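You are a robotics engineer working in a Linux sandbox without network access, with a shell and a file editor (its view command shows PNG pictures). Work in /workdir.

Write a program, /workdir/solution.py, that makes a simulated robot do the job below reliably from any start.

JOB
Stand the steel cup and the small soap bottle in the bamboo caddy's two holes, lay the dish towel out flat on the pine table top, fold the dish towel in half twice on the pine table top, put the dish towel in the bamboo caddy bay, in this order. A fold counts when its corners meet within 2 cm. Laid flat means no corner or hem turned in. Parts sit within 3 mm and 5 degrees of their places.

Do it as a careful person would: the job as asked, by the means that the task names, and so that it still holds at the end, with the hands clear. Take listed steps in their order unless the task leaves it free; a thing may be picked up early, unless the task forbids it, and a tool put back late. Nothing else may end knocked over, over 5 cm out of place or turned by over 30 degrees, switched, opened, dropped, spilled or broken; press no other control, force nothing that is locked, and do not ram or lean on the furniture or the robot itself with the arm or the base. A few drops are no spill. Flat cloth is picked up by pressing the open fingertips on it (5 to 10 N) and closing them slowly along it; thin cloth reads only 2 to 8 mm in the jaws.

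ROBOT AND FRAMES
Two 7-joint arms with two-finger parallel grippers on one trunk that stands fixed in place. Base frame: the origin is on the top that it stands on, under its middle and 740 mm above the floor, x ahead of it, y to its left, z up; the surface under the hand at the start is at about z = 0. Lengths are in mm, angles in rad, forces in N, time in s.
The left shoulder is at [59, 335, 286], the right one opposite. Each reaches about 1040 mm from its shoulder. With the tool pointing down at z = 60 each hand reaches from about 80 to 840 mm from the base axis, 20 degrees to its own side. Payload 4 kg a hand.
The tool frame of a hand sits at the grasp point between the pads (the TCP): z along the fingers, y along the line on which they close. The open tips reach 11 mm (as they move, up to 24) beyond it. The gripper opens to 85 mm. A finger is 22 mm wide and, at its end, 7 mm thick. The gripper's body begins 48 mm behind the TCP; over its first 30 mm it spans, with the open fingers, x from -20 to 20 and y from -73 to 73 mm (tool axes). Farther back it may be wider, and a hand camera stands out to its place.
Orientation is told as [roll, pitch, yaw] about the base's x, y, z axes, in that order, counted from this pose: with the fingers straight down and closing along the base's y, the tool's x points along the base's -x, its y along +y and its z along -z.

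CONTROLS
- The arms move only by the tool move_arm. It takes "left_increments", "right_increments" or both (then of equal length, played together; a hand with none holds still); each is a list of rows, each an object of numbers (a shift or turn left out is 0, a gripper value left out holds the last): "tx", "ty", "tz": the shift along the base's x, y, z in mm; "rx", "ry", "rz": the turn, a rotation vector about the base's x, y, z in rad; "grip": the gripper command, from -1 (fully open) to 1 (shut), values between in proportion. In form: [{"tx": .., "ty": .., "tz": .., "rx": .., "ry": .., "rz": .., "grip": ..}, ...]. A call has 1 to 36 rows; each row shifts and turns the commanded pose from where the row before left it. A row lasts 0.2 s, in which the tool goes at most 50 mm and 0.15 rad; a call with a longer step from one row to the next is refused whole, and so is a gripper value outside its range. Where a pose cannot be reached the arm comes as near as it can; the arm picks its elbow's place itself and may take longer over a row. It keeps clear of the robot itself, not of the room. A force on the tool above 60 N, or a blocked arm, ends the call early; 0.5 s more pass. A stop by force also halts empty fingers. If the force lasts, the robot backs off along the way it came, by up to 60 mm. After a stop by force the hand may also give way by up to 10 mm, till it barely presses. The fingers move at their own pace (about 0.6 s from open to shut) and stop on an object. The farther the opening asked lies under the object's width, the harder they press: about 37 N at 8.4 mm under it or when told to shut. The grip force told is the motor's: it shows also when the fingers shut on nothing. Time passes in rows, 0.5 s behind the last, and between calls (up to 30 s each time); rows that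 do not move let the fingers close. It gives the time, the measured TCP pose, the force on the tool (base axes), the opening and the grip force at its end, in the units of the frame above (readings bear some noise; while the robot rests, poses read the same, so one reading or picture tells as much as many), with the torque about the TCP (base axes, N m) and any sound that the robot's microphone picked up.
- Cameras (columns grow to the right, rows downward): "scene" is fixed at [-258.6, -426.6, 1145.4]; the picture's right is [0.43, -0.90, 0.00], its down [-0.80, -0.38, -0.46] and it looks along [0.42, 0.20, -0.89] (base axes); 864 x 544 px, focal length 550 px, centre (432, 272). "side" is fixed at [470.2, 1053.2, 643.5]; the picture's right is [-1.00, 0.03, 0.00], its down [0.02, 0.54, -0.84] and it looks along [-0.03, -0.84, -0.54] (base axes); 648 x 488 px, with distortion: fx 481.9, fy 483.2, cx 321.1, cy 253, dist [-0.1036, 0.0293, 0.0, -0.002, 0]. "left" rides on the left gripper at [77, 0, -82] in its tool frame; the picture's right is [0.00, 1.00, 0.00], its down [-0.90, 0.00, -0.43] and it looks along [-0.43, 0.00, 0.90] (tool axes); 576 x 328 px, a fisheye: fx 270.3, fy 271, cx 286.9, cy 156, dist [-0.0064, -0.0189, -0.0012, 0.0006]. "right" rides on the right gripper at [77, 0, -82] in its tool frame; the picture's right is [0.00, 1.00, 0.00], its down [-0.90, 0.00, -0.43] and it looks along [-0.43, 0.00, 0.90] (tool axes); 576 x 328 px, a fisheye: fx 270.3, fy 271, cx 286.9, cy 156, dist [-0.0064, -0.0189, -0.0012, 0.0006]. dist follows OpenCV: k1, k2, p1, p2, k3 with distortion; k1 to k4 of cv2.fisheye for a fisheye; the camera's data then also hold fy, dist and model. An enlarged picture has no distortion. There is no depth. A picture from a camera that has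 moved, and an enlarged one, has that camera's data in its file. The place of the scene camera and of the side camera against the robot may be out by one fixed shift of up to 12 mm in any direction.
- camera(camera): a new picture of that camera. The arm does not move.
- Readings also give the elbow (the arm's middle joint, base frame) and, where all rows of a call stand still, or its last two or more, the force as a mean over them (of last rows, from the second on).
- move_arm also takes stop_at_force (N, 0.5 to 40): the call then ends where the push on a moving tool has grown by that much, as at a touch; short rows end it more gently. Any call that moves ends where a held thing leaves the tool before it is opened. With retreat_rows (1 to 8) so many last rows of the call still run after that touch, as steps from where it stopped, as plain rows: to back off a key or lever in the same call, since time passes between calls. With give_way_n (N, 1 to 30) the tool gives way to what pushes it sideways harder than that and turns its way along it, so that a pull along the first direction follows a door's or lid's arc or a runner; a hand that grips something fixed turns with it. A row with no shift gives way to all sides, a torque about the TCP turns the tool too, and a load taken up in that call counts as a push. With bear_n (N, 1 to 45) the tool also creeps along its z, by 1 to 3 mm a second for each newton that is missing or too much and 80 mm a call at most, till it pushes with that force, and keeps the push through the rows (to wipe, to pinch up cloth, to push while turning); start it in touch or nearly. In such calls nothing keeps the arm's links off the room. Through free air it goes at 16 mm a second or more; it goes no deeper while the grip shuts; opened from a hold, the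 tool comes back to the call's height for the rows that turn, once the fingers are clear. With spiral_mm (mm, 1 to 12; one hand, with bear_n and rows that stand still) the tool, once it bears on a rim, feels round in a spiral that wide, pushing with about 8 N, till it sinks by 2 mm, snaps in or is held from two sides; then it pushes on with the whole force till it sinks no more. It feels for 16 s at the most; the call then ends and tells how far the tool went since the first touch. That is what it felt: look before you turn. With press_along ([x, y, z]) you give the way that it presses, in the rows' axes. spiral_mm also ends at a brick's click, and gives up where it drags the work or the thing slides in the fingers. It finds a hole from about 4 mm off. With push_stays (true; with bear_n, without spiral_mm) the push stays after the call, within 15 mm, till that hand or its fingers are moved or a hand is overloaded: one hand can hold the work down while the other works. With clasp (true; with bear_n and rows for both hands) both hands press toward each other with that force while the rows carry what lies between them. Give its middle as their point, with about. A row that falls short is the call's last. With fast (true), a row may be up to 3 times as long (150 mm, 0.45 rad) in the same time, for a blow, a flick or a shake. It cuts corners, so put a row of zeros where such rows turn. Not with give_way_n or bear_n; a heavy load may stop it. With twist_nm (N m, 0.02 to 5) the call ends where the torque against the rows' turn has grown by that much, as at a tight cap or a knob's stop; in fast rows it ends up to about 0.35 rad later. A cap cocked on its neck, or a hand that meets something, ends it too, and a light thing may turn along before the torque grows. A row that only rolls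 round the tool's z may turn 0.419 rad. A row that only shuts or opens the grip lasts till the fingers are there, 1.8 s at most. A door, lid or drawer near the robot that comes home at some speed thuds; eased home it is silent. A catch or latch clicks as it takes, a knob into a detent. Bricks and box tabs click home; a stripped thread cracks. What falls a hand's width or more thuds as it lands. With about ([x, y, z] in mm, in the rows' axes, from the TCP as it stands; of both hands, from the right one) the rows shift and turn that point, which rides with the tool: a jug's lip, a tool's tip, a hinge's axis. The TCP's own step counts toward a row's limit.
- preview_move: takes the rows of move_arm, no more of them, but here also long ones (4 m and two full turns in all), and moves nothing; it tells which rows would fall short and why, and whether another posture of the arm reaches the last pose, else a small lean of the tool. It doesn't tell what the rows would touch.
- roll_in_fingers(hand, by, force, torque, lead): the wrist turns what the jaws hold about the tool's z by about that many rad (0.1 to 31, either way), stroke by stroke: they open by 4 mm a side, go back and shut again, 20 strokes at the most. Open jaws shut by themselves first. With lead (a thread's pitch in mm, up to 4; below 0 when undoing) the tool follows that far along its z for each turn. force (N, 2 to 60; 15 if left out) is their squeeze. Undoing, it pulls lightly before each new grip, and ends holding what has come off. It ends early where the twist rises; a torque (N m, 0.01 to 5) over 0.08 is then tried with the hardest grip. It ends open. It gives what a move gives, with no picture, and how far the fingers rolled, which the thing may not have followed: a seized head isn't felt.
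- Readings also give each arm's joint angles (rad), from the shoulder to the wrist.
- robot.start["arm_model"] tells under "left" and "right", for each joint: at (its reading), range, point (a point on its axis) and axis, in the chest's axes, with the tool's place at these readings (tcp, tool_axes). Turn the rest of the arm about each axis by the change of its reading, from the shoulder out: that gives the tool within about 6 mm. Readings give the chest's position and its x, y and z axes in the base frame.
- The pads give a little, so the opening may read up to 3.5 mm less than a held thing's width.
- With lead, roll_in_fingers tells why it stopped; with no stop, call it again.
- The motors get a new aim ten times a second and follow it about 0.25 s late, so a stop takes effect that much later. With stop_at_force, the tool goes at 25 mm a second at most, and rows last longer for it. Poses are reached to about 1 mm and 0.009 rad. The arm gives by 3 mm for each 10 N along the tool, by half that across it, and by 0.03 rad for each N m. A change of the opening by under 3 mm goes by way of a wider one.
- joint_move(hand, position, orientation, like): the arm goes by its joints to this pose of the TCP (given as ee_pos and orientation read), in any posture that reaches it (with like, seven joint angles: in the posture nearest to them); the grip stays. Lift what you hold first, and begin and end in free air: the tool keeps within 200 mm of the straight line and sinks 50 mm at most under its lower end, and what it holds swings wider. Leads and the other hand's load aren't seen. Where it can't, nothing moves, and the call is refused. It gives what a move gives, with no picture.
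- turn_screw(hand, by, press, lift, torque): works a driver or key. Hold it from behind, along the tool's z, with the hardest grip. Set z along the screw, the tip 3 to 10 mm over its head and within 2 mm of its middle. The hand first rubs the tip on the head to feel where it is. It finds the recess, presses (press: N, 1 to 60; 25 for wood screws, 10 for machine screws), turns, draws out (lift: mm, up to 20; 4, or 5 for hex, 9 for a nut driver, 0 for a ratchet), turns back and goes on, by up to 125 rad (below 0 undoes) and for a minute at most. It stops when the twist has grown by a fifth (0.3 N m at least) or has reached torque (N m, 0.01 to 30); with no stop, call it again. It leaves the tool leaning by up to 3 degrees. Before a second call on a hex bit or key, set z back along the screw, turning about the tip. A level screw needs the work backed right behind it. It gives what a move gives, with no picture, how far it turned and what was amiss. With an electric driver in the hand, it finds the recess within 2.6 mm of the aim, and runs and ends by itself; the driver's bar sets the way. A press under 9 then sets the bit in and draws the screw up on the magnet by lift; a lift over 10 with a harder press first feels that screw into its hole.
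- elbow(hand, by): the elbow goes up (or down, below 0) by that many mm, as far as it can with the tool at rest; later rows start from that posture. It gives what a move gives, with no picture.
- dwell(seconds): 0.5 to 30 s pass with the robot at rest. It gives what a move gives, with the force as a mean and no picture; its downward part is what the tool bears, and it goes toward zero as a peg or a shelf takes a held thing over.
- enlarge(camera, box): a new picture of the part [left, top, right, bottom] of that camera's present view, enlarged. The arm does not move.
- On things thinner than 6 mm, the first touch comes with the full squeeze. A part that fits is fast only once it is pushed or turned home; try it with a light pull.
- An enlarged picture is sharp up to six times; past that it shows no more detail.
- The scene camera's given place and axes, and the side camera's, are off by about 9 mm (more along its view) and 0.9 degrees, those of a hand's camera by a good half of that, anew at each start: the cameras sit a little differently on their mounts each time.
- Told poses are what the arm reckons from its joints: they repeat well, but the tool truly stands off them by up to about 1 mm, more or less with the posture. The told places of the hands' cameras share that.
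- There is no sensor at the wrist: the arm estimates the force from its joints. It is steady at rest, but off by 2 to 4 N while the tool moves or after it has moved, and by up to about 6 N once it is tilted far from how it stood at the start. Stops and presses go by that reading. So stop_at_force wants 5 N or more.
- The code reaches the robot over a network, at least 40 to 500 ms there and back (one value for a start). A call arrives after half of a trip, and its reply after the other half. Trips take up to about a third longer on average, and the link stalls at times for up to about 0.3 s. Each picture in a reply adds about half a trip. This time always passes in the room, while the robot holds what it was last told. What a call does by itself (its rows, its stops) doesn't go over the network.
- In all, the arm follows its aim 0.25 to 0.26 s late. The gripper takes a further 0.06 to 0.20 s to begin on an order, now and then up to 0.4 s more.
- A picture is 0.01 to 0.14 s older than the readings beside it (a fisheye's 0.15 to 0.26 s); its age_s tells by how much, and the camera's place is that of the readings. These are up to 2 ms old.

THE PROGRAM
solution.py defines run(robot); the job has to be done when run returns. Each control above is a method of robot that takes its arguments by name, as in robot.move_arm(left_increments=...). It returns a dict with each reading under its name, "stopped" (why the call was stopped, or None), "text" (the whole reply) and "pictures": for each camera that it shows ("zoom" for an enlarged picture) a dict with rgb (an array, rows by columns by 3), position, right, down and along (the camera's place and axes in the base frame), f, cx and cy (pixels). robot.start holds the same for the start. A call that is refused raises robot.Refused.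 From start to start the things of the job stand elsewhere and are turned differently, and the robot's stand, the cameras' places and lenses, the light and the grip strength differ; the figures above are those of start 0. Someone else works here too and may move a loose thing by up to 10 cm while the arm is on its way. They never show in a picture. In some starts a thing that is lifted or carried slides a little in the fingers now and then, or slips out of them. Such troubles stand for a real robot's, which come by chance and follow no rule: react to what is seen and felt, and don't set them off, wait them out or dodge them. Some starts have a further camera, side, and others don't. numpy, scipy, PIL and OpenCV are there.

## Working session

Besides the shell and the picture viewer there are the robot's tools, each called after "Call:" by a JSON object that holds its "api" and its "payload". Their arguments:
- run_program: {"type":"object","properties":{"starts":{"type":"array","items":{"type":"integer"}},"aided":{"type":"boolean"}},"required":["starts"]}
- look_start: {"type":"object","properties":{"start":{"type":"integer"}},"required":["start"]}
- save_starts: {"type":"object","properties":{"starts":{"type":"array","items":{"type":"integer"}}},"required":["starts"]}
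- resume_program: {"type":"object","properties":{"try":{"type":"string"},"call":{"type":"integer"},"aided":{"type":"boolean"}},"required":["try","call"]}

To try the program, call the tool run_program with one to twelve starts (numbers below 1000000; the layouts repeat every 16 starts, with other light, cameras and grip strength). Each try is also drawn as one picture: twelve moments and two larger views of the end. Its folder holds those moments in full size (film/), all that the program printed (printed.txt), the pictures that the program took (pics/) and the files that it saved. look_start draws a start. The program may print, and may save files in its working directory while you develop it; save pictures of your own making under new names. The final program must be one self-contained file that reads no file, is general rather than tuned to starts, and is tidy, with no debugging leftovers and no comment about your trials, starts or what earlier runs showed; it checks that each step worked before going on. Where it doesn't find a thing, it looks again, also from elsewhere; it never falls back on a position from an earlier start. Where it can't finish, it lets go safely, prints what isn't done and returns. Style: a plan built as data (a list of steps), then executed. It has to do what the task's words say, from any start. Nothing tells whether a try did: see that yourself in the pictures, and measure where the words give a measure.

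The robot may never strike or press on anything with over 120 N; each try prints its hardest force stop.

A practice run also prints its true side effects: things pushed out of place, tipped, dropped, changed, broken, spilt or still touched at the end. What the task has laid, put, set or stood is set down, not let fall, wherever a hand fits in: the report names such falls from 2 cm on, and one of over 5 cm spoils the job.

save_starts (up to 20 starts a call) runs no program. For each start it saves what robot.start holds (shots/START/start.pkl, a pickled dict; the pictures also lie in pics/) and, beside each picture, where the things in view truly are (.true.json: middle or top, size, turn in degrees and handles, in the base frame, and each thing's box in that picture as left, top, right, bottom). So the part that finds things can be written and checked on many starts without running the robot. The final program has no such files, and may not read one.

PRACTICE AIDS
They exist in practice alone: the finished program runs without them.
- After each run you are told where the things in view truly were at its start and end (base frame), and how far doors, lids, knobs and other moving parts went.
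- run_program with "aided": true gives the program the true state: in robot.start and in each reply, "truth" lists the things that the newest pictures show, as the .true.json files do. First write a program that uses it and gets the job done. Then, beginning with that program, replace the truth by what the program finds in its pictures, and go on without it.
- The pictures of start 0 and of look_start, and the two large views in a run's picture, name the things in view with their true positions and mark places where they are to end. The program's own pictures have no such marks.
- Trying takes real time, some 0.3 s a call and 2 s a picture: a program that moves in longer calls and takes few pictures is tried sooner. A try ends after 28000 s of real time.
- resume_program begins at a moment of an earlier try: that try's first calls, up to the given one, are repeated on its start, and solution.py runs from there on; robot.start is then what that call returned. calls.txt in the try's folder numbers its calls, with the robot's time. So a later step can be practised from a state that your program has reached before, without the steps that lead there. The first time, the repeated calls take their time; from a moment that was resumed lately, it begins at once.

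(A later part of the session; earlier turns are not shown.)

```bash
cd /workdir && cat tmp/fs.py; for s in 192 193 194 195; do echo "--- $s"; cut -c1-170 runs/041_start$s/notes.txt | grep -v "^take\|^gap\|^taut\|^mid" ; done
```

```text
import sys,re,glob,numpy as np
# fs.py run [starts]: compact fold log, corners relative to the bottom ones
for d in sorted(glob.glob(f'/workdir/runs/{sys.argv[1]}_start*')):
    s=d.split('start')[1]
    if len(sys.argv)>2 and s not in sys.argv[2:]: continue
    L=open(d+'/notes.txt').read().replace('np.float64','').splitlines(); print('---',s); stage=0; sp=[]; flat=None
    for l in L:
        m=re.match(r'(== )?(\w+) #(\d+) @(\d+) (\d+) ((?:-?\d+ -?\d+ -?\d+\|?){4}) o ([\d.]+) top (\d+) P (\d+) (\d+) ALL (\d+) ?(.*)',l)
        if not m:
            if l[0]=='{': print(re.sub(r'Bite\(depth=(\d+).*?\)',r'B\1',l).replace("'",''))
            elif l.startswith(('TROUB','END')): (sp.append if not stage else print)(l[:70])
            elif l.startswith('pull'): sp.append('pull')
            elif l.startswith('lay'): sp.append('L'+str(l.count("'")//2))
            elif l.startswith(('scooped','X')): print('  ',l)
            continue
        tag=m[2]; c=np.array([p.split() for p in m[6].split('|')],int)
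        if tag=='spread':
            if stage: stage=0; sp=[]
            f=re.search(r'flaw([\d.]+)',l); sp.append(f"#{m[3]}:{m[7]}"+(f" f{f[1]} z{c[:,2].tolist()}".replace(', ',',') if f else '')); flat=c; continue
        if tag in('mid','grip1') and not stage:
            stage=1; print(' '.join(sp)); sp=[]; o=np.argsort(flat[:,0]); nr,fr=o[:2],o[2:]; nl,nr_=nr[np.argsort(-flat[nr,1])]; fl,fr_=fr[np.argsort(-flat[fr,1])]; prev=flat
        if not stage or (tag=='mid' and stage==1): continue
        F=lambda a,b:f"({c[a,0]-c[b,0]:3d},{c[a,1]-c[b,1]:3d},z{c[a,2]:2d})"
        if stage==1: print(f"  {tag:7s}#{m[3]} L c{nl} mv({c[nl,0]-prev[nl,0]:3d},{c[nl,1]-prev[nl,1]:3d},z{c[nl,2]:2d}) top{F(fl,nl)} | R mv({c[nr_,0]-prev[nr_,0]:3d},{c[nr_,1]-prev[nr_,1]:3d},z{c[nr_,2]:2d}) top{F(fr_,nr_)} P {m[9]} {m[10]}",m[12][6:])
        else: print(f"  {tag:7s}#{m[3]} L1 mv({c[nl,0]-prev[nl,0]:3d},{c[nl,1]-prev[nl,1]:4d},z{c[nl,2]:2d}) L2{F(fl,nl)} L3{F(fr_,nl)} L4{F(nr_,nl)} top {m[8]} ALL {m[11]}",m[12][6:] if m[1] else '')
        prev=c
        if tag=='fold1': stage=2
    if sp: print(' '.join(sp))
--- 192
== spread #3 @7 11 326 427 3|436 393 2|599 332 15|430 287 1 o 0.24 top 73 P 115 175 ALL 289 A0.24 box[274. 161.]
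pull right [479. -32.]
== spread #5 @27 62 295 280 1|428 372 1|638 188 5|472 -17 1 o 0.65 top 39 P 162 264 ALL 391 A0.66 box[380. 269.]
lay [] 42
== spread #9 @57 123 313 182 1|480 238 1|618 -121 5|337 -204 1 o 0.88 top 23 P 176 293 ALL 465 A0.88 box[409. 292.] flaw9.0
lay ['left', 'right'] 42
opened #12 @81 176 586 235 3|374 200 2|364 -182 20|609 -168 7 o 0.82 top 22 P 215 246 ALL 473 
== spread #13 @86 186 556 246 3|355 213 3|337 -182 25|592 -164 8 o 0.83 top 26 P 204 256 ALL 481 A0.84 box[422. 273.] flaw5.9
lay ['left', 'right'] 42
opened #16 @111 239 334 235 17|619 216 1|591 -195 1|339 -163 27 o 0.95 top 27 P 286 255 ALL 501 
== spread #17 @116 249 325 235 1|619 216 1|591 -195 1|297 -164 3 o 0.98 top 10 P 295 296 ALL 506 A1.00 box[417. 301.] flaw0.9
{'bite1': Bite(depth=42, gap=48, step=0.0, follow=0.0), 'z1': 4.5, 'pin': 8, 'scoop': 34, 'aside': 0, 'anchor': 75}
grip1 #20 @128 276 349 242 1|606 214 10|586 -188 9|317 -169 3 o 0.93 top 27 P 259 270 ALL 491 
land1 #23 @133 283 347 242 1|392 228 12|370 -165 11|316 -169 3 o 0.51 top 29 P 48 55 ALL 412 
opened #24 @135 289 346 242 1|400 228 5|371 -173 16|316 -169 4 o 0.51 top 22 P 56 56 ALL 416 
== fold1 #25 @140 299 317 240 1|338 227 23|318 -165 6|320 -171 4 o 0.51 top 23 P 33 7 ALL 411 A0.50 box[420. 151.]
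== creased1 #26 @150 320 318 240 1|338 227 23|319 -166 6|320 -171 4 o 0.51 top 23 P 32 5 ALL 411 A0.50 box[420. 150.]
== spread #26 @150 320 318 240 1|338 227 23|319 -166 6|320 -171 4 o 0.51 top 23 P 32 5 ALL 411 A0.50 box[420. 150.]
lay [] 52
== spread #29 @176 381 573 231 1|345 195 7|350 -184 1|608 -177 1 o 0.87 top 19 P 231 258 ALL 471 A0.88 box[421. 272.] flaw4.7
lay ['left', 'right'] 42
opened #32 @200 434 337 232 19|600 208 1|619 -181 1|337 -179 21 o 0.98 top 21 P 265 283 ALL 500 
== spread #33 @205 444 325 233 6|600 208 1|619 -181 1|326 -179 14 o 0.99 top 14 P 276 293 ALL 508 A1.02 box[417. 300.] flaw3.1
lay ['left', 'right'] 42
opened #36 @230 501 621 241 1|364 216 8|337 -174 22|625 -176 1 o 0.98 top 24 P 258 289 ALL 503 
END 
--- 193
== spread #3 @9 24 417 399 6|515 321 1|626 209 2|508 268 6 o 0.24 top 62 P 125 132 ALL 282 A0.24 box[311. 136.]
pull right [ 488. -120.]
TROUBLE the towel seems to have moved
== spread #5 @18 44 417 399 6|515 321 1|626 209 2|508 268 6 o 0.24 top 62 P 125 132 ALL 282 A0.24 box[308. 137.]
pull right [ 488. -116.]
== spread #7 @35 92 383 195 1|524 208 1|569 -4 9|507 -83 1 o 0.43 top 54 P 142 101 ALL 304 A0.44 box[378. 185.]
lay [] 42
== spread #11 @67 168 482 101 1|499 160 1|516 -205 1|338 -115 1 o 0.51 top 52 P 61 199 ALL 365 A0.53 box[360. 228.]
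lay ['left', 'right'] 42
opened #14 @93 232 620 171 1|363 168 26|306 -195 30|584 -237 4 o 0.92 top 50 P 258 282 ALL 483 
== spread #16 @100 246 619 161 1|339 176 24|282 -210 1|571 -240 4 o 0.96 top 24 P 281 291 ALL 501 A0.98 box[411. 299.] flaw1.3
{'bite1': Bite(depth=44, gap=52, step=3, follow=1), 'z1': 6, 'pin': 8, 'scoop': 26, 'aside': 25, 'anchor': 95}
TROUBLE once the towel is not in the fingers
== spread #19 @116 283 603 160 1|340 176 24|282 -210 1|556 -235 1 o 0.92 top 24 P 264 275 ALL 490 A0.93 box[418. 291.] flaw2.8
lay [] 42
== spread #22 @141 341 621 213 1|355 183 32|338 -190 1|620 -194 1 o 0.95 top 32 P 269 282 ALL 492 A0.97 box[417. 292.] flaw3.6
lay ['left', 'right'] 42
opened #25 @165 396 337 207 18|599 185 1|622 -208 6|336 -208 17 o 0.98 top 19 P 263 286 ALL 504 
== spread #26 @170 407 325 207 1|599 185 1|622 -208 6|328 -209 6 o 1.0 top 14 P 275 294 ALL 510 A1.02 box[417. 300.] flaw2.7
lay ['left', 'right'] 42
opened #29 @194 469 582 222 1|368 184 19|346 -206 1|603 -194 1 o 0.93 top 24 P 218 257 ALL 489 
END 
--- 194
== spread #3 @6 7 371 369 2|468 346 1|609 317 2|500 234 1 o 0.2 top 83 P 100 137 ALL 244 A0.19 box[226. 168.]
pull right [485. -71.]
== spread #5 @23 53 306 268 1|494 317 1|670 75 2|491 -91 1 o 0.75 top 40 P 194 244 ALL 412 A0.76 box[425. 253.]
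lay [] 42
== spread #9 @53 115 342 202 1|603 186 1|623 -206 6|339 -197 10 o 0.93 top 20 P 261 284 ALL 495 A0.94 box[415. 290.] flaw2.7
lay ['left', 'right'] 42
opened #12 @79 174 625 207 2|354 204 18|335 -206 18|614 -206 6 o 1.0 top 20 P 271 279 ALL 505 
== spread #13 @84 184 625 207 2|339 203 18|325 -206 3|614 -206 6 o 1.0 top 18 P 286 289 ALL 510 A1.03 box[415. 300.] flaw0.8
{'bite1': Bite(depth=44, gap=52, step=3, follow=1), 'z1': 4.5, 'pin': 8, 'scoop': 34, 'aside': 25, 'anchor': 75}
grip1 #16 @97 206 588 200 20|340 204 18|323 -206 3|577 -202 25 o 0.88 top 29 P 248 255 ALL 485 
land1 #19 @102 213 370 203 23|339 205 17|327 -207 2|373 -206 30 o 0.47 top 32 P 32 54 ALL 413 
opened #20 @104 216 345 193 41|339 204 18|327 -207 1|350 -210 17 o 0.5 top 41 P 26 28 ALL 414 
== fold1 #21 @109 225 310 195 1|334 206 14|327 -207 1|350 -210 17 o 0.51 top 19 P 29 28 ALL 416 A0.52 box[428. 155.]
== creased1 #22 @119 244 309 195 2|335 205 13|330 -208 1|349 -208 17 o 0.52 top 19 P 30 25 ALL 413 A0.52 box[425. 156.]
== spread #22 @119 244 309 195 2|335 205 13|330 -208 1|349 -208 17 o 0.52 top 19 P 30 25 ALL 413 A0.52 box[425. 156.]
lay [] 52
== spread #25 @144 304 372 201 1|567 154 5|403 -192 1|330 -197 11 o 0.59 top 38 P 201 74 ALL 424 A0.59 box[420. 230.]
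lay [] 42
== spread #28 @169 362 361 197 1|552 195 1|599 -202 6|312 -187 10 o 0.86 top 26 P 191 287 ALL 465 A0.88 box[414. 287.] flaw6.8
lay ['left', 'right'] 42
opened #31 @192 414 597 222 4|360 192 3|384 -207 15|620 -186 8 o 0.88 top 20 P 239 237 ALL 479 
== spread #32 @197 424 597 222 4|324 190 16|326 -208 5|620 -186 8 o 1.0 top 16 P 275 295 ALL 508 A1.02 box[415. 298.] flaw1.6
lay ['left', 'right'] 42
opened #35 @221 474 336 199 17|584 215 4|606 -199 1|348 -205 10 o 0.93 top 23 P 249 258 ALL 482 
END 
--- 195
== spread #3 @7 11 301 362 6|411 359 1|559 358 4|456 241 1 o 0.23 top 63 P 110 156 ALL 258 A0.22 box[278. 154.]
pull right [474. -58.]
== spread #6 @25 53 348 269 4|412 349 1|660 138 2|480 -82 4 o 0.78 top 39 P 102 284 ALL 436 A0.80 box[409. 285.]
lay [] 42
== spread #10 @54 112 382 230 3|562 251 1|596 -160 9|375 -165 29 o 0.81 top 29 P 181 222 ALL 457 A0.81 box[414. 247.] flaw6.2
lay ['left', 'right'] 42
opened #13 @79 171 621 230 2|342 231 22|333 -182 16|616 -179 8 o 0.98 top 22 P 280 283 ALL 503 
== spread #14 @84 181 619 231 2|326 231 13|325 -182 1|616 -179 8 o 0.99 top 13 P 293 291 ALL 507 A1.03 box[420. 299.] flaw0.3
{'gap1': 48, 'inset1': 31, 'pin': 16, 'scoop': 34, 'aside': 25, 'anchor': 95}
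grip1 #17 @97 207 602 232 2|350 231 13|346 -184 1|595 -181 8 o 0.86 top 29 P 252 249 ALL 488 
hang1 #18 @100 212 620 232 36|593 231 42|599 -184 36|616 -179 40 o 0.09 top 183 P 28 18 ALL 417 
landn0 #19 @104 219 539 228 11|511 207 1|533 -187 1|535 -182 7 o 0.49 top 27 P 36 8 ALL 415 
hang1 #20 @108 226 649 232 31|631 220 47|644 -184 30|649 -180 34 o 0.1 top 179 P 27 8 ALL 416 
landn1 #21 @112 233 540 232 1|521 213 1|532 -187 1|535 -182 6 o 0.49 top 27 P 27 8 ALL 419 
hang1 #22 @115 238 381 232 35|364 219 53|370 -184 37|377 -181 39 o 0.09 top 183 P 28 8 ALL 416 
landf0 #23 @117 244 460 233 1|472 218 18|455 -183 3|460 -181 1 o 0.48 top 27 P 26 6 ALL 416 
hang1 #24 @119 249 335 232 31|319 218 49|331 -184 31|337 -181 33 o 0.1 top 178 P 28 7 ALL 416 
landf1 #25 @121 255 459 233 1|472 218 18|456 -184 3|460 -182 1 o 0.48 top 28 P 26 5 ALL 417 
== fold1 #26 @126 265 459 233 1|472 218 18|456 -184 3|460 -182 1 o 0.5 top 18 P 26 5 ALL 417 A0.52 box[420. 153.]
== creased1 #27 @136 287 460 232 1|472 217 18|456 -185 3|460 -182 1 o 0.5 top 18 P 26 5 ALL 417 A0.52 box[420. 150.]
TROUBLE twice the fingertips met no table
land2 #32 @156 325 459 224 1|471 208 18|458 162 17|463 162 15 o 0.25 top 37 P 26 5 ALL 64 
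opened #33 @158 327 459 224 1|469 209 17|458 192 31|461 191 24 o 0.25 top 41 P 24 8 ALL 44 
== fold2 #34 @163 337 459 224 1|464 215 16|462 220 25|460 208 13 o 0.25 top 30 P 18 17 ALL 25 A0.26 box[213. 154.]
== creased2 #35 @171 353 459 224 1|461 216 15|461 221 22|460 208 13 o 0.25 top 28 P 16 16 ALL 21 A0.26 box[216. 152.]
press 3.1 0.6
press 5.9
== turned #36 @179 373 566 184 1|560 181 14|565 181 21|551 180 13 o 0.26 top 25 P 15 16 ALL 20 A0.27 box[218. 150.]
under #39 @195 416 566 184 1|563 185 10|568 183 12|551 181 12 o 0.25 top 21 P 10 17 ALL 19 
scooped 2.9
rim #40 @199 428 436 26 1|438 12 20|553 -183 1|533 -185 13 o 0.36 top 68 P 24 23 ALL 240 
in #41 @201 432 402 -84 1|405 -98 20|563 -298 7|546 -303 14 o 0.37 top 70 P 24 19 ALL 268 
== stow #42 @210 451 402 -84 1|405 -98 20|568 -300 7|552 -304 15 o 0.39 top 69 P 24 18 ALL 272 A0.37 box[299. 235.]
```

```bash
cd /workdir && sed -i "s/if tag=='fold1': stage=2/if tag=='fold1': stage=1.5/; s/if stage==1: print/if tag=='land2': stage=2\n        if stage<2: print/; s/(tag=='mid' and stage==1)/(tag=='mid' and stage<2) or tag in('hang1','opened')/" tmp/fs.py && python3 tmp/fs.py 041 196 197 198 200 201 202 204 206 | cut -c1-330
```

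```text
--- 196
{gap1: 60, inset1: 14, pin: 16, scoop: 26, aside: 25, anchor: 75}
#3:0.24 pull #5:0.69 L0 #8:0.76 L2 #13:0.99 f1.2 z[13,17,2,8]
  grip1  #16 L c1 mv( 21,  0,z16) top(241,  5,z11) | R mv( 24, -3,z 3) top(255,  0,z 7) P 241 255 
  landn0 #18 L c1 mv(143,  4,z 1) top( 39,  0,z 9) | R mv(148,  1,z 1) top( 43, -3,z 5) P 40 43 
  landf0 #20 L c1 mv(-35, -2,z16) top( 35,  4,z 1) | R mv(-40,  0,z 2) top( 43,  0,z 1) P 38 43 
  landf1 #22 L c1 mv(  0, -1,z16) top( 35,  4,z 1) | R mv(  1,  0,z 2) top( 43, -1,z 1) P 38 43 
  fold1  #23 L c1 mv(  0,  0,z16) top( 34,  4,z 1) | R mv(  0,  0,z 2) top( 43, -1,z 1) P 37 43 box[420. 155.]
  creased1#24 L c1 mv(  1,  1,z16) top( 33,  4,z 1) | R mv(  2,  3,z 2) top( 41, -1,z 1) P 36 41 box[419. 151.]
#24:0.5 L0 #28:0.96 f2.6 z[4,10,1,17] L2 #33:1.0 f0.6 z[8,1,1,1] END 
--- 197
#3:0.22 pull #5:0.34 L2 #10:0.47 L2 #14:0.72 L2 #18:0.73 L0 #21:0.8 f6.4 z[1,8,3,1] L2 #26:0.85 f5.1 z[6,1,9,29] L2 #30:0.85 f6.5 z[1,11,12,1] END 
--- 198
{gap1: 60, inset1: 31, pin: 8, scoop: 34, aside: 25, anchor: 75}
#3:0.23 pull #5:0.68 TROUBLE the towel is not in the fingers #8:0.71 L0 #11:0.87 f5.4 z[1,1,3,1] L2 #15:0.97 f1.7 z[2,20,2,11] L2 #19:0.86 f5.1 z[17,1,7,4] L2 #23:0.99 f0.9 z[1,24,6,12]
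  grip1  #26 L c1 mv( 20, -1,z24) top(237, 20,z 1) | R mv( 25, -4,z 5) top(252, 12,z10) P 239 252 
  landn0 #28 L c1 mv(160, -9,z 1) top( 25, 23,z 8) | R mv(145, 11,z 1) top( 41,  1,z 9) P 35 42 
  landn1 #30 L c1 mv(  6,  2,z 1) top( 19, 24,z 1) | R mv( 34, -8,z 1) top(  5,  6,z16) P 31 17 
  landf0 #32 L c1 mv(-42,  5,z20) top(-17, 20,z 1) | R mv(-74,  3,z 3) top(  6,  1,z 1) P 32 6 
  landf1 #34 L c1 mv(  0,  0,z20) top(-17, 20,z 1) | R mv( -1,  0,z 2) top(  7,  1,z 1) P 32 7 
  fold1  #35 L c1 mv(  0,  0,z19) top(-17, 20,z 1) | R mv(  0,  0,z 3) top(  7,  1,z 1) P 32 7 box[419. 153.]
  creased1#36 L c1 mv(  0,  0,z19) top(-17, 19,z 1) | R mv(  1,  0,z 3) top(  6,  1,z 1) P 31 6 box[418. 151.]
END 
--- 200
{bite1: B44, z1: 6, pin: 8, scoop: 26, aside: 25, anchor: 95}
#3:0.26 pull #5:0.58 L0 #8:0.91 f6.4 z[2,1,5,1] L2 #12:1.0 f1.2 z[6,20,2,14]
  grip1  #15 L c1 mv(  0,  0,z20) top(239, -6,z30) | R mv(  0,  0,z 2) top(254,  7,z33) P 239 256 
  land1  #18 L c1 mv( -1,  3,z20) top( 26, -9,z33) | R mv(  0,  0,z 2) top( 39, -4,z31) P 30 49 
  fold1  #20 L c1 mv( -9,  4,z15) top( -3, -3,z14) | R mv(  0,  1,z 1) top( 18, -2,z 3) P 4 18 box[426. 152.]
  creased1#21 L c1 mv(  0,  0,z15) top( -3, -3,z14) | R mv(  8, -3,z 1) top(  9,  3,z 3) P 4 10 box[421. 149.]
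  land2  #24 L1 mv( -2,  -4,z13) L2( -3, -3,z12) L3( 28,-70,z23) L4( 14,-69,z18) top 39 ALL 76 
  fold2  #26 L1 mv( -1,   1,z10) L2( -2, -4,z10) L3( 17,  9,z 9) L4(  8, -4,z10) top 24 ALL 23 box[213. 164.]
  creased2#27 L1 mv(  1,  -2,z11) L2( -2, -3,z10) L3( 17, 10,z 9) L4(  8, -4,z10) top 23 ALL 23 box[214. 178.]
  turned #28 L1 mv(240, -47,z 8) L2( -5,  0,z 8) L3(  9,-19,z 8) L4( -5,-11,z 9) top 22 ALL 24 box[216. 159.]
  under  #31 L1 mv(  0,   0,z 8) L2( -5,  0,z 8) L3(  9,-19,z 8) L4( -5,-11,z10) top 29 ALL 24 
   scooped 2.4
  rim    #32 L1 mv(-126,-153,z12) L2( -3, -3,z12) L3(126,-243,z12) L4(112,-212,z 1) top 68 ALL 274 
  in     #33 L1 mv(-17,-126,z12) L2( -2, -3,z12) L3(147,-218,z 8) L4(134,-195,z 7) top 57 ALL 263 
  stow   #34 L1 mv(  0,   0,z12) L2( -2, -3,z12) L3(148,-217,z 7) L4(137,-195,z 7) top 56 ALL 263 box[287. 239.]
--- 201
{bite1: B42, z1: 4.5, pin: 8, scoop: 26, aside: 0, anchor: 75}
#3:0.22 pull #5:0.45 TROUBLE the towel seems to have moved #8:0.45 L0 TROUBLE the arms have no room to lift the towel #11:0.44 L1 #17:0.7 L2 #21:0.98 f0.8 z[6,7,1,1]
  grip1  #24 L c1 mv( 22,  5,z 6) top(252, -4,z30) | R mv( 25, -5,z 1) top(253, 37,z40) P 253 259 
  land1  #27 L c1 mv(  1, -3,z 8) top( 38,-11,z30) | R mv( -8,  2,z 1) top( 41, 15,z40) P 45 59 
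  fold1  #29 L c1 mv( -2,  0,z 3) top( -4,-17,z 2) | R mv( -3,  0,z 1) top(  3,  2,z14) P 17 13 box[419. 157.]
  creased1#30 L c1 mv(  2,  0,z 3) top( -4,-17,z 2) | R mv(  0,  0,z 1) top(  3,  2,z14) P 17 13 box[415. 154.]
  land2  #33 L1 mv(  0,  -2,z 4) L2( -6, -6,z 3) L3(  5,-43,z45) L4(-10,-81,z12) top 45 ALL 82 
  fold2  #35 L1 mv(  0,   1,z 4) L2(-15, -7,z 1) L3(-22, -6,z 1) L4(-19,-21,z30) top 30 ALL 38 box[210. 160.]
  creased2#36 L1 mv( -2,  -3,z 3) L2(-15, -7,z 1) L3(-23, -6,z 1) L4(-20,-20,z28) top 28 ALL 38 box[209. 161.]
  turned #37 L1 mv(229, -49,z 3) L2( -6, 15,z 1) L3( -5, 25,z 1) L4(-17, 21,z26) top 26 ALL 35 box[213. 160.]
  under  #40 L1 mv( -1,   0,z 3) L2( -5, 15,z 1) L3( -4, 25,z 1) L4(-17, 21,z26) top 26 ALL 35 
   scooped 3.2
  rim    #41 L1 mv(-80,-456,z 1) L2( -3, 15,z 1) L3( -3, 27,z 1) L4(-11, 26,z11) top 64 ALL 30 
  in     #42 L1 mv( -2, -98,z 7) L2(  3,  2,z 9) L3(  5,  9,z 7) L4( -4, 10,z22) top 37 ALL 18 
  stow   #43 L1 mv(  0,   0,z 7) L2(  3,  2,z 9) L3(  5,  9,z 7) L4( -4, 10,z22) top 22 ALL 18 box[218. 162.]
--- 202
#3:0.26 pull #6:0.79 f6.6 z[1,1,5,4] L0 #11:0.97 f3.4 z[1,1,3,8] L2 #15:1.0 f1.6 z[6,24,2,3] L2 #19:0.99 f3.2 z[4,1,1,16] L2 #23:1.0 f1.6 z[6,21,4,1] L2 #27:1.0 f3.1 z[1,1,1,21] L2 END 
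--- 204
{bite1: B44, z1: 4.5, pin: 16, scoop: 26, aside: 25, anchor: 75}
#3:0.21 pull #6:0.58 L0 #10:0.98 f3.2 z[1,1,10,1] L2 #14:0.98 f1.0 z[11,7,1,1]
  grip1  #17 L c1 mv(  0,  0,z 8) top(250, 52,z25) | R mv(  0, -1,z 1) top(249, 53,z35) P 256 257 
  land1  #20 L c1 mv(  0,  0,z 8) top( 40,  3,z29) | R mv( -3, -2,z 1) top( 37, 16,z38) P 45 55 
  fold1  #22 L c1 mv( -5,  1,z 5) top( 22,  2,z 5) | R mv( -1,  0,z 1) top( 29,  3,z10) P 22 31 box[433. 164.]
  creased1#23 L c1 mv( -1,  1,z 6) top( 26,  3,z 4) | R mv(  2,  2,z 1) top( 32,  3,z 7) P 26 33 box[422. 169.]
#23:0.55 L0 #26:0.47 L0 #30:0.68 L0 #34:0.86 f5.7 z[1,1,8,1] L2 END 
--- 206
{bite1: B44, z1: 6, pin: 8, scoop: 26, aside: 25, anchor: 95}
#3:0.2 pull TROUBLE the towel seems to have moved #5:0.2 pull #7:0.76 L2 #12:0.96 f1.7 z[3,9,1,1] L2 #17:1.0 f0.4 z[3,1,1,8]
  grip1  #20 L c0 mv(  2,  2,z 3) top(261,-14,z 7) | R mv(  6, -1,z 7) top(233,  6,z 4) P 261 233 
  land1  #23 L c0 mv( -1, -1,z 3) top( 51,-10,z11) | R mv( -2,  0,z 8) top( 44, 14,z20) P 53 48 
  fold1  #25 L c0 mv(  0,  0,z 3) top(  5, -6,z10) | R mv(-13,  5,z 8) top( 33, -3,z 7) P 10 33 box[423. 149.]
  creased1#28 L c0 mv(  6,  0,z 3) top(  5, -6,z 9) | R mv(  3,  0,z 8) top( 32, -3,z 7) P 10 32 box[415. 148.]
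#28:0.51 L0 #31:0.57 L0 #34:0.87 f6.2 z[1,1,15,1] L2 #39:0.99 f1.5 z[5,1,3,8] END 
```

```bash
cd /workdir && cat dev/p0_head.py dev/p1_motion.py
```

```text
"""Stow the cup and the soap bottle in the caddy, then spread, fold and stow the dish towel.

Lengths are in mm and angles in rad, in the robot's base frame.
"""
from dataclasses import dataclass, field
from itertools import combinations, product

import cv2
import numpy as np
from scipy import ndimage
from scipy.optimize import least_squares, minimize
from scipy.spatial.transform import Rotation

HANDS = ("left", "right")
SIDES = {"left": 1.0, "right": -1.0}
UP, AHEAD, LEFT = np.array([0.0, 0.0, 1.0]), np.array([1.0, 0.0]), np.array([0.0, 1.0])


class Trouble(Exception):
    """A step did not work out."""


# ---------------------------------------------------------------- geometry

def unit(v):
    v = np.asarray(v, float)
    return v / np.maximum(np.linalg.norm(v, axis=-1, keepdims=True), 1e-9)


def dist(a, b):
    return float(np.linalg.norm(np.subtract(a, b)))


def at(xy, z):
    return np.array([xy[0], xy[1], z], float)


def bearing(v):
    return float(np.arctan2(v[1], v[0]))


def toward(angle):
    return np.array([np.cos(angle), np.sin(angle)])


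def across(v):
    return np.array([-v[1], v[0]], float)


def wrap(angle):
    return (angle + np.pi) % (2 * np.pi) - np.pi


def turn(rotvec):
    return Rotation.from_rotvec(rotvec).as_matrix()


def turn_between(a, b):
    return Rotation.from_matrix(b @ np.swapaxes(a, -1, -2)).as_rotvec()


def grip_frame(heading, lean=0.0):
    """Fingers down, the camera's side at `heading`, the fingertips swung to that side by `lean`."""
    return turn(UP * heading) @ np.diag([1.0, -1.0, -1.0]) @ turn([0.0, lean, 0.0])


def tipped(frame, direction, angle):
    """The frame with its fingertips swung by `angle` toward a level direction."""
    return turn(at(across(unit(direction)), 0) * -angle) @ frame


@dataclass
class Pose:
    p: np.ndarray
    R: np.ndarray
    gap: float = None

    def shifted(self, by, gap=None):
        return Pose(self.p + np.asarray(by, float), self.R, gap)

    def at_height(self, z, gap=None):
        return Pose(at(self.p, z), self.R, gap)


def steps_between(a, b, stride, swing):
    spin = np.linalg.norm(turn_between(a.R, b.R))
    return max(1, int(np.ceil(dist(a.p, b.p) / stride)), int(np.ceil(spin / swing)))


def blend(a, b, count):
    spin = turn_between(a.R, b.R)
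    return [Pose(a.p + (b.p - a.p) * k / count, turn(spin * k / count) @ a.R, b.gap)
            for k in range(1, count + 1)]


def densify(path, stride=45.0, swing=0.2):
    dense = [path[0]]
    for a, b in zip(path, path[1:]):
        dense += blend(a, b, steps_between(a, b, stride, swing))
    return dense


# ---------------------------------------------------------------- the arms and the room

FULL_GAP = 85.0
MOST_TWIST = 1.9
ARM_BALLS, CAREFUL_ROWS = 8, 7
STILL = {"tx": 0.0}
JOINT_MARGINS = np.array([0.25, 0.25, 0.25, 0.04, 0.25, 0.2, 0.25])
HAND_BALLS = np.array([
    [0, 0, -68, 36], [0, 0, -110, 42], [0, 0, -160, 48], [0, 0, -215, 48], [0, 0, -265, 48],
    [77, 0, -86, 22], [45, 0, -115, 22], [55, 25, -165, 26], [55, -25, -165, 26],
    [0, -14, -40, 17], [0, 14, -40, 17], [0, -4, 6, 11], [0, 4, 6, 11]], float)
NO_LOAD = HAND_BALLS[0]
FINGER_SIDES = np.r_[np.zeros(len(HAND_BALLS) - 3), -1, 1, -1, 1]
MAST_BALLS = np.array([[-0.27 * max(z - 130, 0), 0, z, 45] for z in range(40, 760, 70)]
                      + [[-113, 0, 830, 75]], float)


class Chain:
    """The kinematics of one arm, for many postures at once."""

    def __init__(self, model, chest):
        self.zero = np.array(model["at"])
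        self.low, self.high = np.array(model["range"]).T
        self.points = np.array(model["point"]) + chest
        self.axes = unit(model["axis"])
        self.skew = np.cross(np.eye(3), self.axes[:, None, :])
        self.tcp = np.array(model["tcp"]) + chest
        self.tool = Rotation.from_matrix(np.array(model["tool_axes"]).T).as_matrix()
        self.load = NO_LOAD

    def forward(self, q):
        change = (q - self.zero)[..., None, None]
        local = np.eye(3) + np.sin(change) * self.skew + (1 - np.cos(change)) * (self.skew @ self.skew)
        R, shift = np.tile(np.eye(3), (len(q), 1, 1)), np.zeros((len(q), 3))
        points, axes = np.empty((2, len(q), 7, 3))
        for j, point in enumerate(self.points):
            points[:, j], axes[:, j] = R @ point + shift, R @ self.axes[j]
            R = R @ local[:, j]
            shift = points[:, j] - R @ point
        return points, axes, R @ self.tcp + shift, R @ self.tool

    def solve(self, q, pose, rounds):
        """Least-norm steps toward a pose, as the arm takes them; gives postures and misses in mm."""
        for k in range(rounds + 1):
            points, axes, tcp, R = self.forward(q)
            error = np.hstack([(pose.p - tcp) / 1000, turn_between(R, pose.R)])
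            if k == rounds:
                break
            J = np.concatenate([np.cross(axes, tcp[:, None] - points) / 1000, axes], axis=2)
            gram = np.swapaxes(J, 1, 2) @ J + 2e-4 * np.eye(6)
            step = (J @ np.linalg.solve(gram, error[..., None]))[..., 0]
            q = q + step / np.maximum(1, np.abs(step).max(axis=1, keepdims=True) / 0.5)
        return q, np.linalg.norm(error * [1000, 1000, 1000, 200, 200, 200], axis=1)

    def postures(self, pose):
        """Postures that reach a pose, with the elbow swung from one side over the top to the other."""
        shoulder, wrist = self.points[1], pose.p - dist(self.tcp, self.points[5]) * pose.R[:, 2]
        upper, fore = dist(self.points[3], shoulder), dist(self.points[5], self.points[3])
        line, span = unit(wrist - shoulder), dist(wrist, shoulder)
        along, top = (upper ** 2 - fore ** 2 + span ** 2) / (2 * span), unit(UP - line[2] * line)
        around = toward(np.linspace(-1.4, 1.4, 29)).T @ [top, np.cross(line, top)]
        elbows = shoulder + along * line + np.sqrt(max(upper ** 2 - along ** 2, 1)) * around
        q = np.tile([0, 0.6, 0, 1.5, 0, 1.0, 0], (len(elbows), 1))
        for j in range(7):
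            points, axes, _, R = self.forward(q)
            have, want = ((points[:, 3] - shoulder, elbows - shoulder), (points[:, 5] - points[:, 3], wrist - points[:, 3]),
                          (R[..., 2], pose.R[:, 2]), (R[..., 0], pose.R[:, 0]))[j // 2]
            have, want = np.cross(axes[:, j], have), np.cross(axes[:, j], want)
            q[:, j] += np.arctan2((np.cross(have, want) * axes[:, j]).sum(axis=1), (have * want).sum(axis=1))
        q, miss = self.solve(q, pose, 4)
        q = wrap(np.r_[q[miss < 1], q[miss < 1] * [1, -1, 1, 1, 1, 1, 1] + [np.pi, 0, np.pi, 0, 0, 0, 0]])
        return q[(self.slack(q) > 0) & (np.abs(q[:, 2]) < MOST_TWIST)]

    def slack(self, q):
        """How far the joints stay from where the arm begins to dodge their ends."""
        return (np.minimum(q - self.low, self.high - q) - JOINT_MARGINS).min(axis=1)

    def follow(self, q, poses):
        """The postures that the arm passes along poses (poses, postures, joints), and its worst misses."""
        trail, miss = [], 0
        for pose in poses:
            q, off = self.solve(q, pose, 2)
            trail.append(q)
            miss = np.maximum(miss, off)
        return np.array(trail), miss

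    def balls(self, q, gap):
        """Balls that cover the arm and its load: middles (postures, balls, 3) and radii; the last four are the fingers."""
        points, _, tcp, R = self.forward(q)
        shoulder, elbow, wrist = points[:, 1], points[:, 3], points[:, 5]
        links = [shoulder + (elbow - shoulder) * k for k in (0.4, 0.6, 0.8, 1.0)]
        links += [elbow + (wrist - elbow) * k for k in (0.25, 0.5, 0.75, 1.0)]
        parts = np.r_[[self.load], HAND_BALLS]
        hand = parts[:, :3] + np.reshape(gap, (-1, 1, 1)) / 2 * FINGER_SIDES[:, None] * [0, 1, 0]
        middles = np.concatenate([np.stack(links, 1), tcp[:, None] + hand @ np.swapaxes(R, 1, 2)], axis=1)
        return middles, np.r_[52, 52, 54, 58, 52, 48, 48, 54, parts[:, 3]]


@dataclass
class Room:
    """The two walls at the table, the wall cabinet with its lamp over it, and what stands on it."""
    back: float
    right: float
    things: dict = field(default_factory=dict)

    CABINET_DEPTH, CABINET_HEIGHT = 402.0, 676.0
    LAMP_FROM_WALL, LAMP_HALF, LAMP_HEIGHT = 360.0, 25.0, 660.0
    DOOR_FROM_CORNER, DOOR_FRAME = 630.0, 30.0

    def clearance(self, middles, radii, but=None):
        x, y, z = np.moveaxis(middles, -1, 0)
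        under, before = self.CABINET_HEIGHT - z, self.back - self.CABINET_DEPTH - x
        beside, behind = y - self.right - self.DOOR_FRAME, x - self.back + self.DOOR_FROM_CORNER
        lamp = outside(self.LAMP_HEIGHT - z, np.abs(self.back - self.LAMP_FROM_WALL - x) - self.LAMP_HALF)
        gaps = [self.back - x, y - self.right, outside(under, before), outside(beside, behind), lamp]
        for middle, axis, half, rounding, top in (self.things[name] for name in self.things if name != but):
            off = middles[..., :2] - middle
            level = outside(np.abs(off @ axis) - half[0], np.abs(off @ across(axis)) - half[1]) - rounding
            gaps.append(outside(level, z - top))
        free = np.min(gaps, axis=0) - radii
        free[:, :-4] = np.minimum(free[:, :-4], z[:, :-4] - radii[:-4])
        return free.min(axis=1)

    def put(self, name, middle, top, half=(0, 0), axis=(1, 0), rounding=0.0):
        self.things[name] = (np.array(middle[:2], float), np.array(axis, float), half, rounding, top)


def outside(a, b):
    """The signed distance from a corner whose faces lie at the signed distances a and b."""
    return np.hypot(np.maximum(a, 0), np.maximum(b, 0)) + np.minimum(np.maximum(a, b), 0)


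def ball_gap(middles, radii, others, other_radii):
    apart = np.linalg.norm(middles[..., :, None, :] - others[..., None, :, :], axis=-1)
    return (apart - radii[:, None] - other_radii).min(axis=(-1, -2))


class Body:
    """Moves the two arms and keeps them clear of the room."""

    def __init__(self, robot):
        self.robot, self.state, self.room, self.target = robot, robot.start, None, None
        chest = np.array(robot.start["chest position"])
        self.chains = {hand: Chain(robot.start["arm_model"][hand], chest) for hand in HANDS}
        self.random = np.random.default_rng(0)

    def pose(self, hand):
        R = Rotation.from_euler("xyz", self.state[hand + "_orientation"]).as_matrix() @ np.diag([-1.0, 1, -1])
        return Pose(np.array(self.state[hand + "_ee_pos"], float), R)

    def joints(self, hand):
        return np.array([self.state[hand + "_joint angles"]], float)

    def gap(self, hand):
        return self.state[hand + "_finger_gap"]

    def force(self, hand):
        return np.array(self.state[hand + "_wrist_force"], float)

    def call(self, control, **arguments):
        try:
            self.state = getattr(self.robot, control)(**arguments)
        except self.robot.Refused as refusal:
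            raise Trouble(f"{control} was refused: {refusal}") from refusal
        return self.state["stopped"]

    def balls(self, hand):
        return self.chains[hand].balls(self.joints(hand), self.gap(hand))

    def clearance(self, hand, q, gap=None, alone=False):
        """How far an arm keeps from the room, the mast and, unless `alone`, the other arm and the thing it is after."""
        middles, radii = self.chains[hand].balls(q, self.gap(hand) if gap is None else gap)
        free = np.minimum(self.room.clearance(middles, radii, self.target if alone else None),
                          ball_gap(middles, radii, MAST_BALLS[:, :3], MAST_BALLS[:, 3]) - 10)
        if not alone:
            free = np.minimum(free, ball_gap(middles, radii, *self.balls(other_hand(hand))) - 10)
        return free

    def gaps(self, hand, poses):
        gaps = [self.gap(hand)]
        for pose in poses:
            gaps.append(gaps[-1] if pose.gap is None else pose.gap)
        return np.array(gaps[1:], float)

    def rate(self, hand, q, path, later=()):
        """The merit of each posture for a path, and for poses to come `later`, when the other arm has moved.

        Below zero it will not do.
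        """
        chain, poses = self.chains[hand], densify([*path, *later])
        trail, miss = chain.follow(q, poses)
        flat, gaps = trail.reshape(-1, 7), np.repeat(self.gaps(hand, poses), len(q))
        now = len(densify(path)) * len(q)
        free = self.clearance(hand, flat[:now], gaps[:now])
        if later:
            free = np.r_[free, self.clearance(hand, flat[now:], gaps[now:], alone=True)]
        points, _, tcp, _ = chain.forward(flat)
        own_side = SIDES[hand] * points[:, 3, 1] - np.minimum(SIDES[hand] * tcp[:, 1] - 120, 190)
        merit = np.min([free, own_side, 600 * chain.slack(flat)], axis=0).reshape(trail.shape[:2]).min(axis=0)
        return np.minimum(np.minimum(merit, 150 - 50 * miss), 40.0)

    def best_posture(self, hand, path, later=()):
        q = self.chains[hand].postures(path[0])
        if not len(q):
            return -1000.0, None
        merit = self.rate(hand, q, path, later)
        best = np.argmax(merit - 2 * np.abs(q[:, 2]) - 2 * np.abs(q - self.joints(hand)).sum(axis=1))
        return float(merit[best]), q[best]

    def choose(self, hand, plans, enough=20.0):
        """Of plans (path, later poses, ...), the first that leaves enough room, or else the roomiest."""
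        best = (0.0, None)
        for plan in plans:
            merit = self.best_posture(hand, *plan[:2])[0]
            if merit > best[0]:
                best = (merit, plan)
            if merit >= enough:
                break
        return best[1]

    def go_to_any(self, hand, poses):
        """Go to one of these poses, if possible to one of the first few by a straight move; False if to none."""
        poses = list(poses)
        for pose in poses[:32]:
            if self.can_glide(hand, [pose], (), 12.0):
                self.move({hand: [pose]}, rest=2)
                return True
        plan = self.choose(hand, (([pose], ()) for pose in poses))
        if plan:
            self.reach(hand, *plan)
        return plan is not None

    def reach(self, hand, path, later=()):
        """Go through free air to the start of a path, in a posture that suits all of it."""
        merit, goal = self.best_posture(hand, path, later)
        if merit < 0:
            raise Trouble(f"the {hand} hand has no room at {np.round(path[0].p)}")
        if not self.can_glide(hand, path, later, min(merit, 20.0) - 3):
            self.swing(hand, goal)
        self.move({hand: path[:1]}, rest=2)

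    def can_glide(self, hand, path, later, merit):
        """Whether a straight move of the tool is clear and leaves a posture that suits the path."""
        here, q = self.pose(hand), self.joints(hand)
        if np.linalg.norm(turn_between(here.R, path[0].R)) > 2.6:
            return False
        if self.rate(hand, q, [here, path[0]])[0] < max(min(merit, self.clearance(hand, q)[0] - 3), 0):
            return False
        q = self.chains[hand].follow(q, densify([here, path[0]]))[0][-1]
        return self.rate(hand, q, path, later)[0] >= max(merit, 0) and abs(q[0, 2]) < MOST_TWIST

    def swing(self, hand, goal):
        """Go by the joints to a posture; where the robot declines a way, try another."""
        for attempt in range(6):
            try:
                for q in self.route(hand, self.joints(hand)[0], goal, detour=attempt > 0):
                    _, _, tcp, R = self.chains[hand].forward(q[None])
                    angles = Rotation.from_matrix(R[0] @ np.diag([-1.0, 1, -1])).as_euler("xyz")
                    stopped = self.call("joint_move", hand=hand, position=tcp[0].tolist(),
                                        orientation=angles.tolist(), like=q.tolist())
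                    if stopped or np.abs(self.joints(hand) - q).max() > 0.35:
                        raise Trouble(f"the {hand} arm left its way: {stopped}")
                return
            except Trouble:
                if attempt == 5:
                    raise

    def route(self, hand, start, goal, detour):
        """Postures to pass on a clear way between two postures, the goal included."""
        chain, ends = self.chains[hand], np.array([start, goal])
        at_ends, lowest = self.clearance(hand, ends) - 3, min(*chain.forward(ends)[2][:, 2], 90.0) - 5

        def clear(a, b, margin, steps=12):
            trail = np.linspace(*np.broadcast_arrays(a, b), steps, axis=1).reshape(-1, 7)
            needed = np.minimum((at_ends + 12 * np.linalg.norm(trail[:, None] - ends, axis=-1)).min(axis=1), margin)
            good = (self.clearance(hand, trail) >= needed) & (chain.forward(trail)[2][:, 2] >= lowest)
            return good.reshape(-1, steps).all(axis=1)

        if not detour and clear(ends[:1], ends[1:], 15, 24)[0]:
            return self.hops(chain, start, goal)
        for spread, count, margin in ((0.25, 100, 15), (0.5, 300, 15), (0.3, 300, 5), (0.7, 800, 5), (0.5, 800, 0)):
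            vias = start + (goal - start) * self.random.random((count, 1)) + spread * self.random.normal(size=(count, 7))
            vias = np.clip(vias, chain.low + JOINT_MARGINS, chain.high - JOINT_MARGINS)
            vias = vias[clear(vias, vias, margin, 1)]
            firsts, lasts = (vias[clear(end, vias, margin)] for end in ends)
            ways = np.array([(start, a, b, goal) for a, b in product(firsts[:100], lasts[:100])]).reshape(-1, 4, 7)
            legs = np.linalg.norm(np.diff(ways, axis=1), axis=-1)
            ways = ways[np.argsort((legs + (legs > 0)).sum(axis=1))[:300]]
            for way in ways[clear(ways[:, 1], ways[:, 2], margin)]:
                if clear(way[:-1], way[1:], margin - 3, 30).all():
                    return [q for a, b in zip(way, way[1:]) if dist(a, b) for q in self.hops(chain, a, b)]
        raise Trouble(f"the {hand} arm finds no clear way")

    @staticmethod
    def hops(chain, a, b):
        """Cuts a straight way of the joints into hops over which the tool strays little."""
        for count in range(1, 9):
            tcp = chain.forward(np.linspace(a, b, 2 * count + 1))[2]
            if np.linalg.norm(tcp[1::2] - (tcp[:-1:2] + tcp[2::2]) / 2, axis=1).max() < 45:
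                break
        return list(np.linspace(a, b, count + 1)[1:])

    def lay_out(self, paths, stride=45.0, swing=0.14):
        """The poses of both hands, row by row, from where they stand."""
        poses = {hand: [self.pose(hand)] for hand in paths}
        for goals in zip(*paths.values()):
            count = max(steps_between(poses[hand][-1], goal, stride, swing) for hand, goal in zip(paths, goals))
            for hand, goal in zip(paths, goals):
                poses[hand] += blend(poses[hand][-1], goal, count)
        return poses

    def snag(self, hand, poses, leeway=5.0):
        """Why a hand cannot go along these poses, if there is a reason."""
        trail, miss = self.chains[hand].follow(self.joints(hand), poses)
        free = self.clearance(hand, trail[:, 0], self.gaps(hand, poses), alone=True)
        if miss[0] > 8:
            return f"the {hand} hand would fall short"
        if free.min() < min(free[0], 0) - leeway:
            return f"the {hand} arm would touch something near {np.round(poses[np.argmin(free)].p)}"
        return None

    def objection(self, poses):
        """Why the hands should not go along these poses, if there is a reason."""
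        balls = {hand: self.balls(hand) for hand in HANDS}
        for hand, way in poses.items():
            snag = self.snag(hand, way)
            if snag:
                return snag
            trail = self.chains[hand].follow(self.joints(hand), way)[0]
            balls[hand] = self.chains[hand].balls(trail[:, 0], self.gaps(hand, way))
        apart = ball_gap(*balls["left"], *balls["right"])
        return "the arms would meet" if apart.min() < min(apart[0], 8) - 4 else None

    def try_moves(self, ways, count=None, **options):
        """Leads each hand along the first `count` poses of the first of its ways that is clear; False if one has none."""
        paths = {hand: next((path for path in ways[hand] if not self.snag(hand, densify([self.pose(hand), *path]), 1.0)), None)
                 for hand in ways}
        if not all(paths.values()) or self.objection(self.lay_out(paths)):
            return False
        self.move({hand: path[:count] for hand, path in paths.items()}, **options)
        return True

    def move_somehow(self, choices, count=None, **options):
        """Makes the first of these moves that can be made."""
        if not any(self.try_moves(ways, count, **options) for ways in choices):
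            raise Trouble("the arms have no room to go on")

    def move(self, paths, stride=45.0, swing=0.14, rest=0, **options):
        """Lead one hand or both through poses; with options, tells why the move was stopped, if it was.

        Where an elbow has little room, the way is checked anew every few rows from where the arm has put it.
        """
        poses = self.lay_out(paths, stride, swing)
        while True:
            objection = self.objection(poses)
            if objection:
                raise Trouble(objection)
            count = len(next(iter(poses.values()))) - 1
            last = bool(options) or count <= CAREFUL_ROWS + 2 or not any(map(self.cramped, poses.items()))
            count = count if last else CAREFUL_ROWS
            stopped = self.play({hand: [row_between(a, b) for a, b in zip(way[:count], way[1:])] + [STILL] * rest * last
                                 for hand, way in poses.items()}, **options)
            if options:
                return stopped
            if stopped:
                raise Trouble(stopped)
            for hand, way in poses.items():
                if dist(self.pose(hand).p, way[count].p) > 12:
                    raise Trouble(f"the {hand} hand fell short of {np.round(way[count].p)}")
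            if last:
                return None
            poses = {hand: way[count:] for hand, way in poses.items()}

    def cramped(self, way):
        """Whether an arm's elbow comes near to the room, or its wrist so straight that the elbow's way is in doubt."""
        hand, poses = way
        trail = self.chains[hand].follow(self.joints(hand), poses)[0][:, 0]
        middles, radii = self.chains[hand].balls(trail, FULL_GAP)
        free = self.room.clearance(middles[:, :ARM_BALLS], radii[:ARM_BALLS])
        return (free < np.where(np.abs(trail[:, 5]).min() < 0.5, 70, 18)).any()

    def play(self, rows, **options):
        for first in range(0, len(next(iter(rows.values()))), 36):
            chunk = {hand + "_increments": r[first:first + 36] for hand, r in rows.items()}
            stopped = self.call("move_arm", **chunk, **options)
            if stopped:
                return stopped
        return None

    def set_gap(self, hands, gap):
        self.play({hand: [{"grip": grip_for(gap)}] for hand in hands})


def row_between(a, b):
    row = dict(zip(("tx", "ty", "tz", "rx", "ry", "rz"), np.r_[b.p - a.p, turn_between(a.R, b.R)].tolist()))
    return row if b.gap is None else {**row, "grip": grip_for(b.gap)}


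def tip_reach(gap):
    """How far the fingertips reach beyond the TCP."""
    return 11 + 13.5 * np.sqrt(1 - np.clip(gap / FULL_GAP, 0, 1) ** 2)


def grip_for(gap):
    return float(np.clip(1 - 2 * gap / FULL_GAP, -1, 1))


def other_hand(hand):
    return HANDS[1 - HANDS.index(hand)]
```

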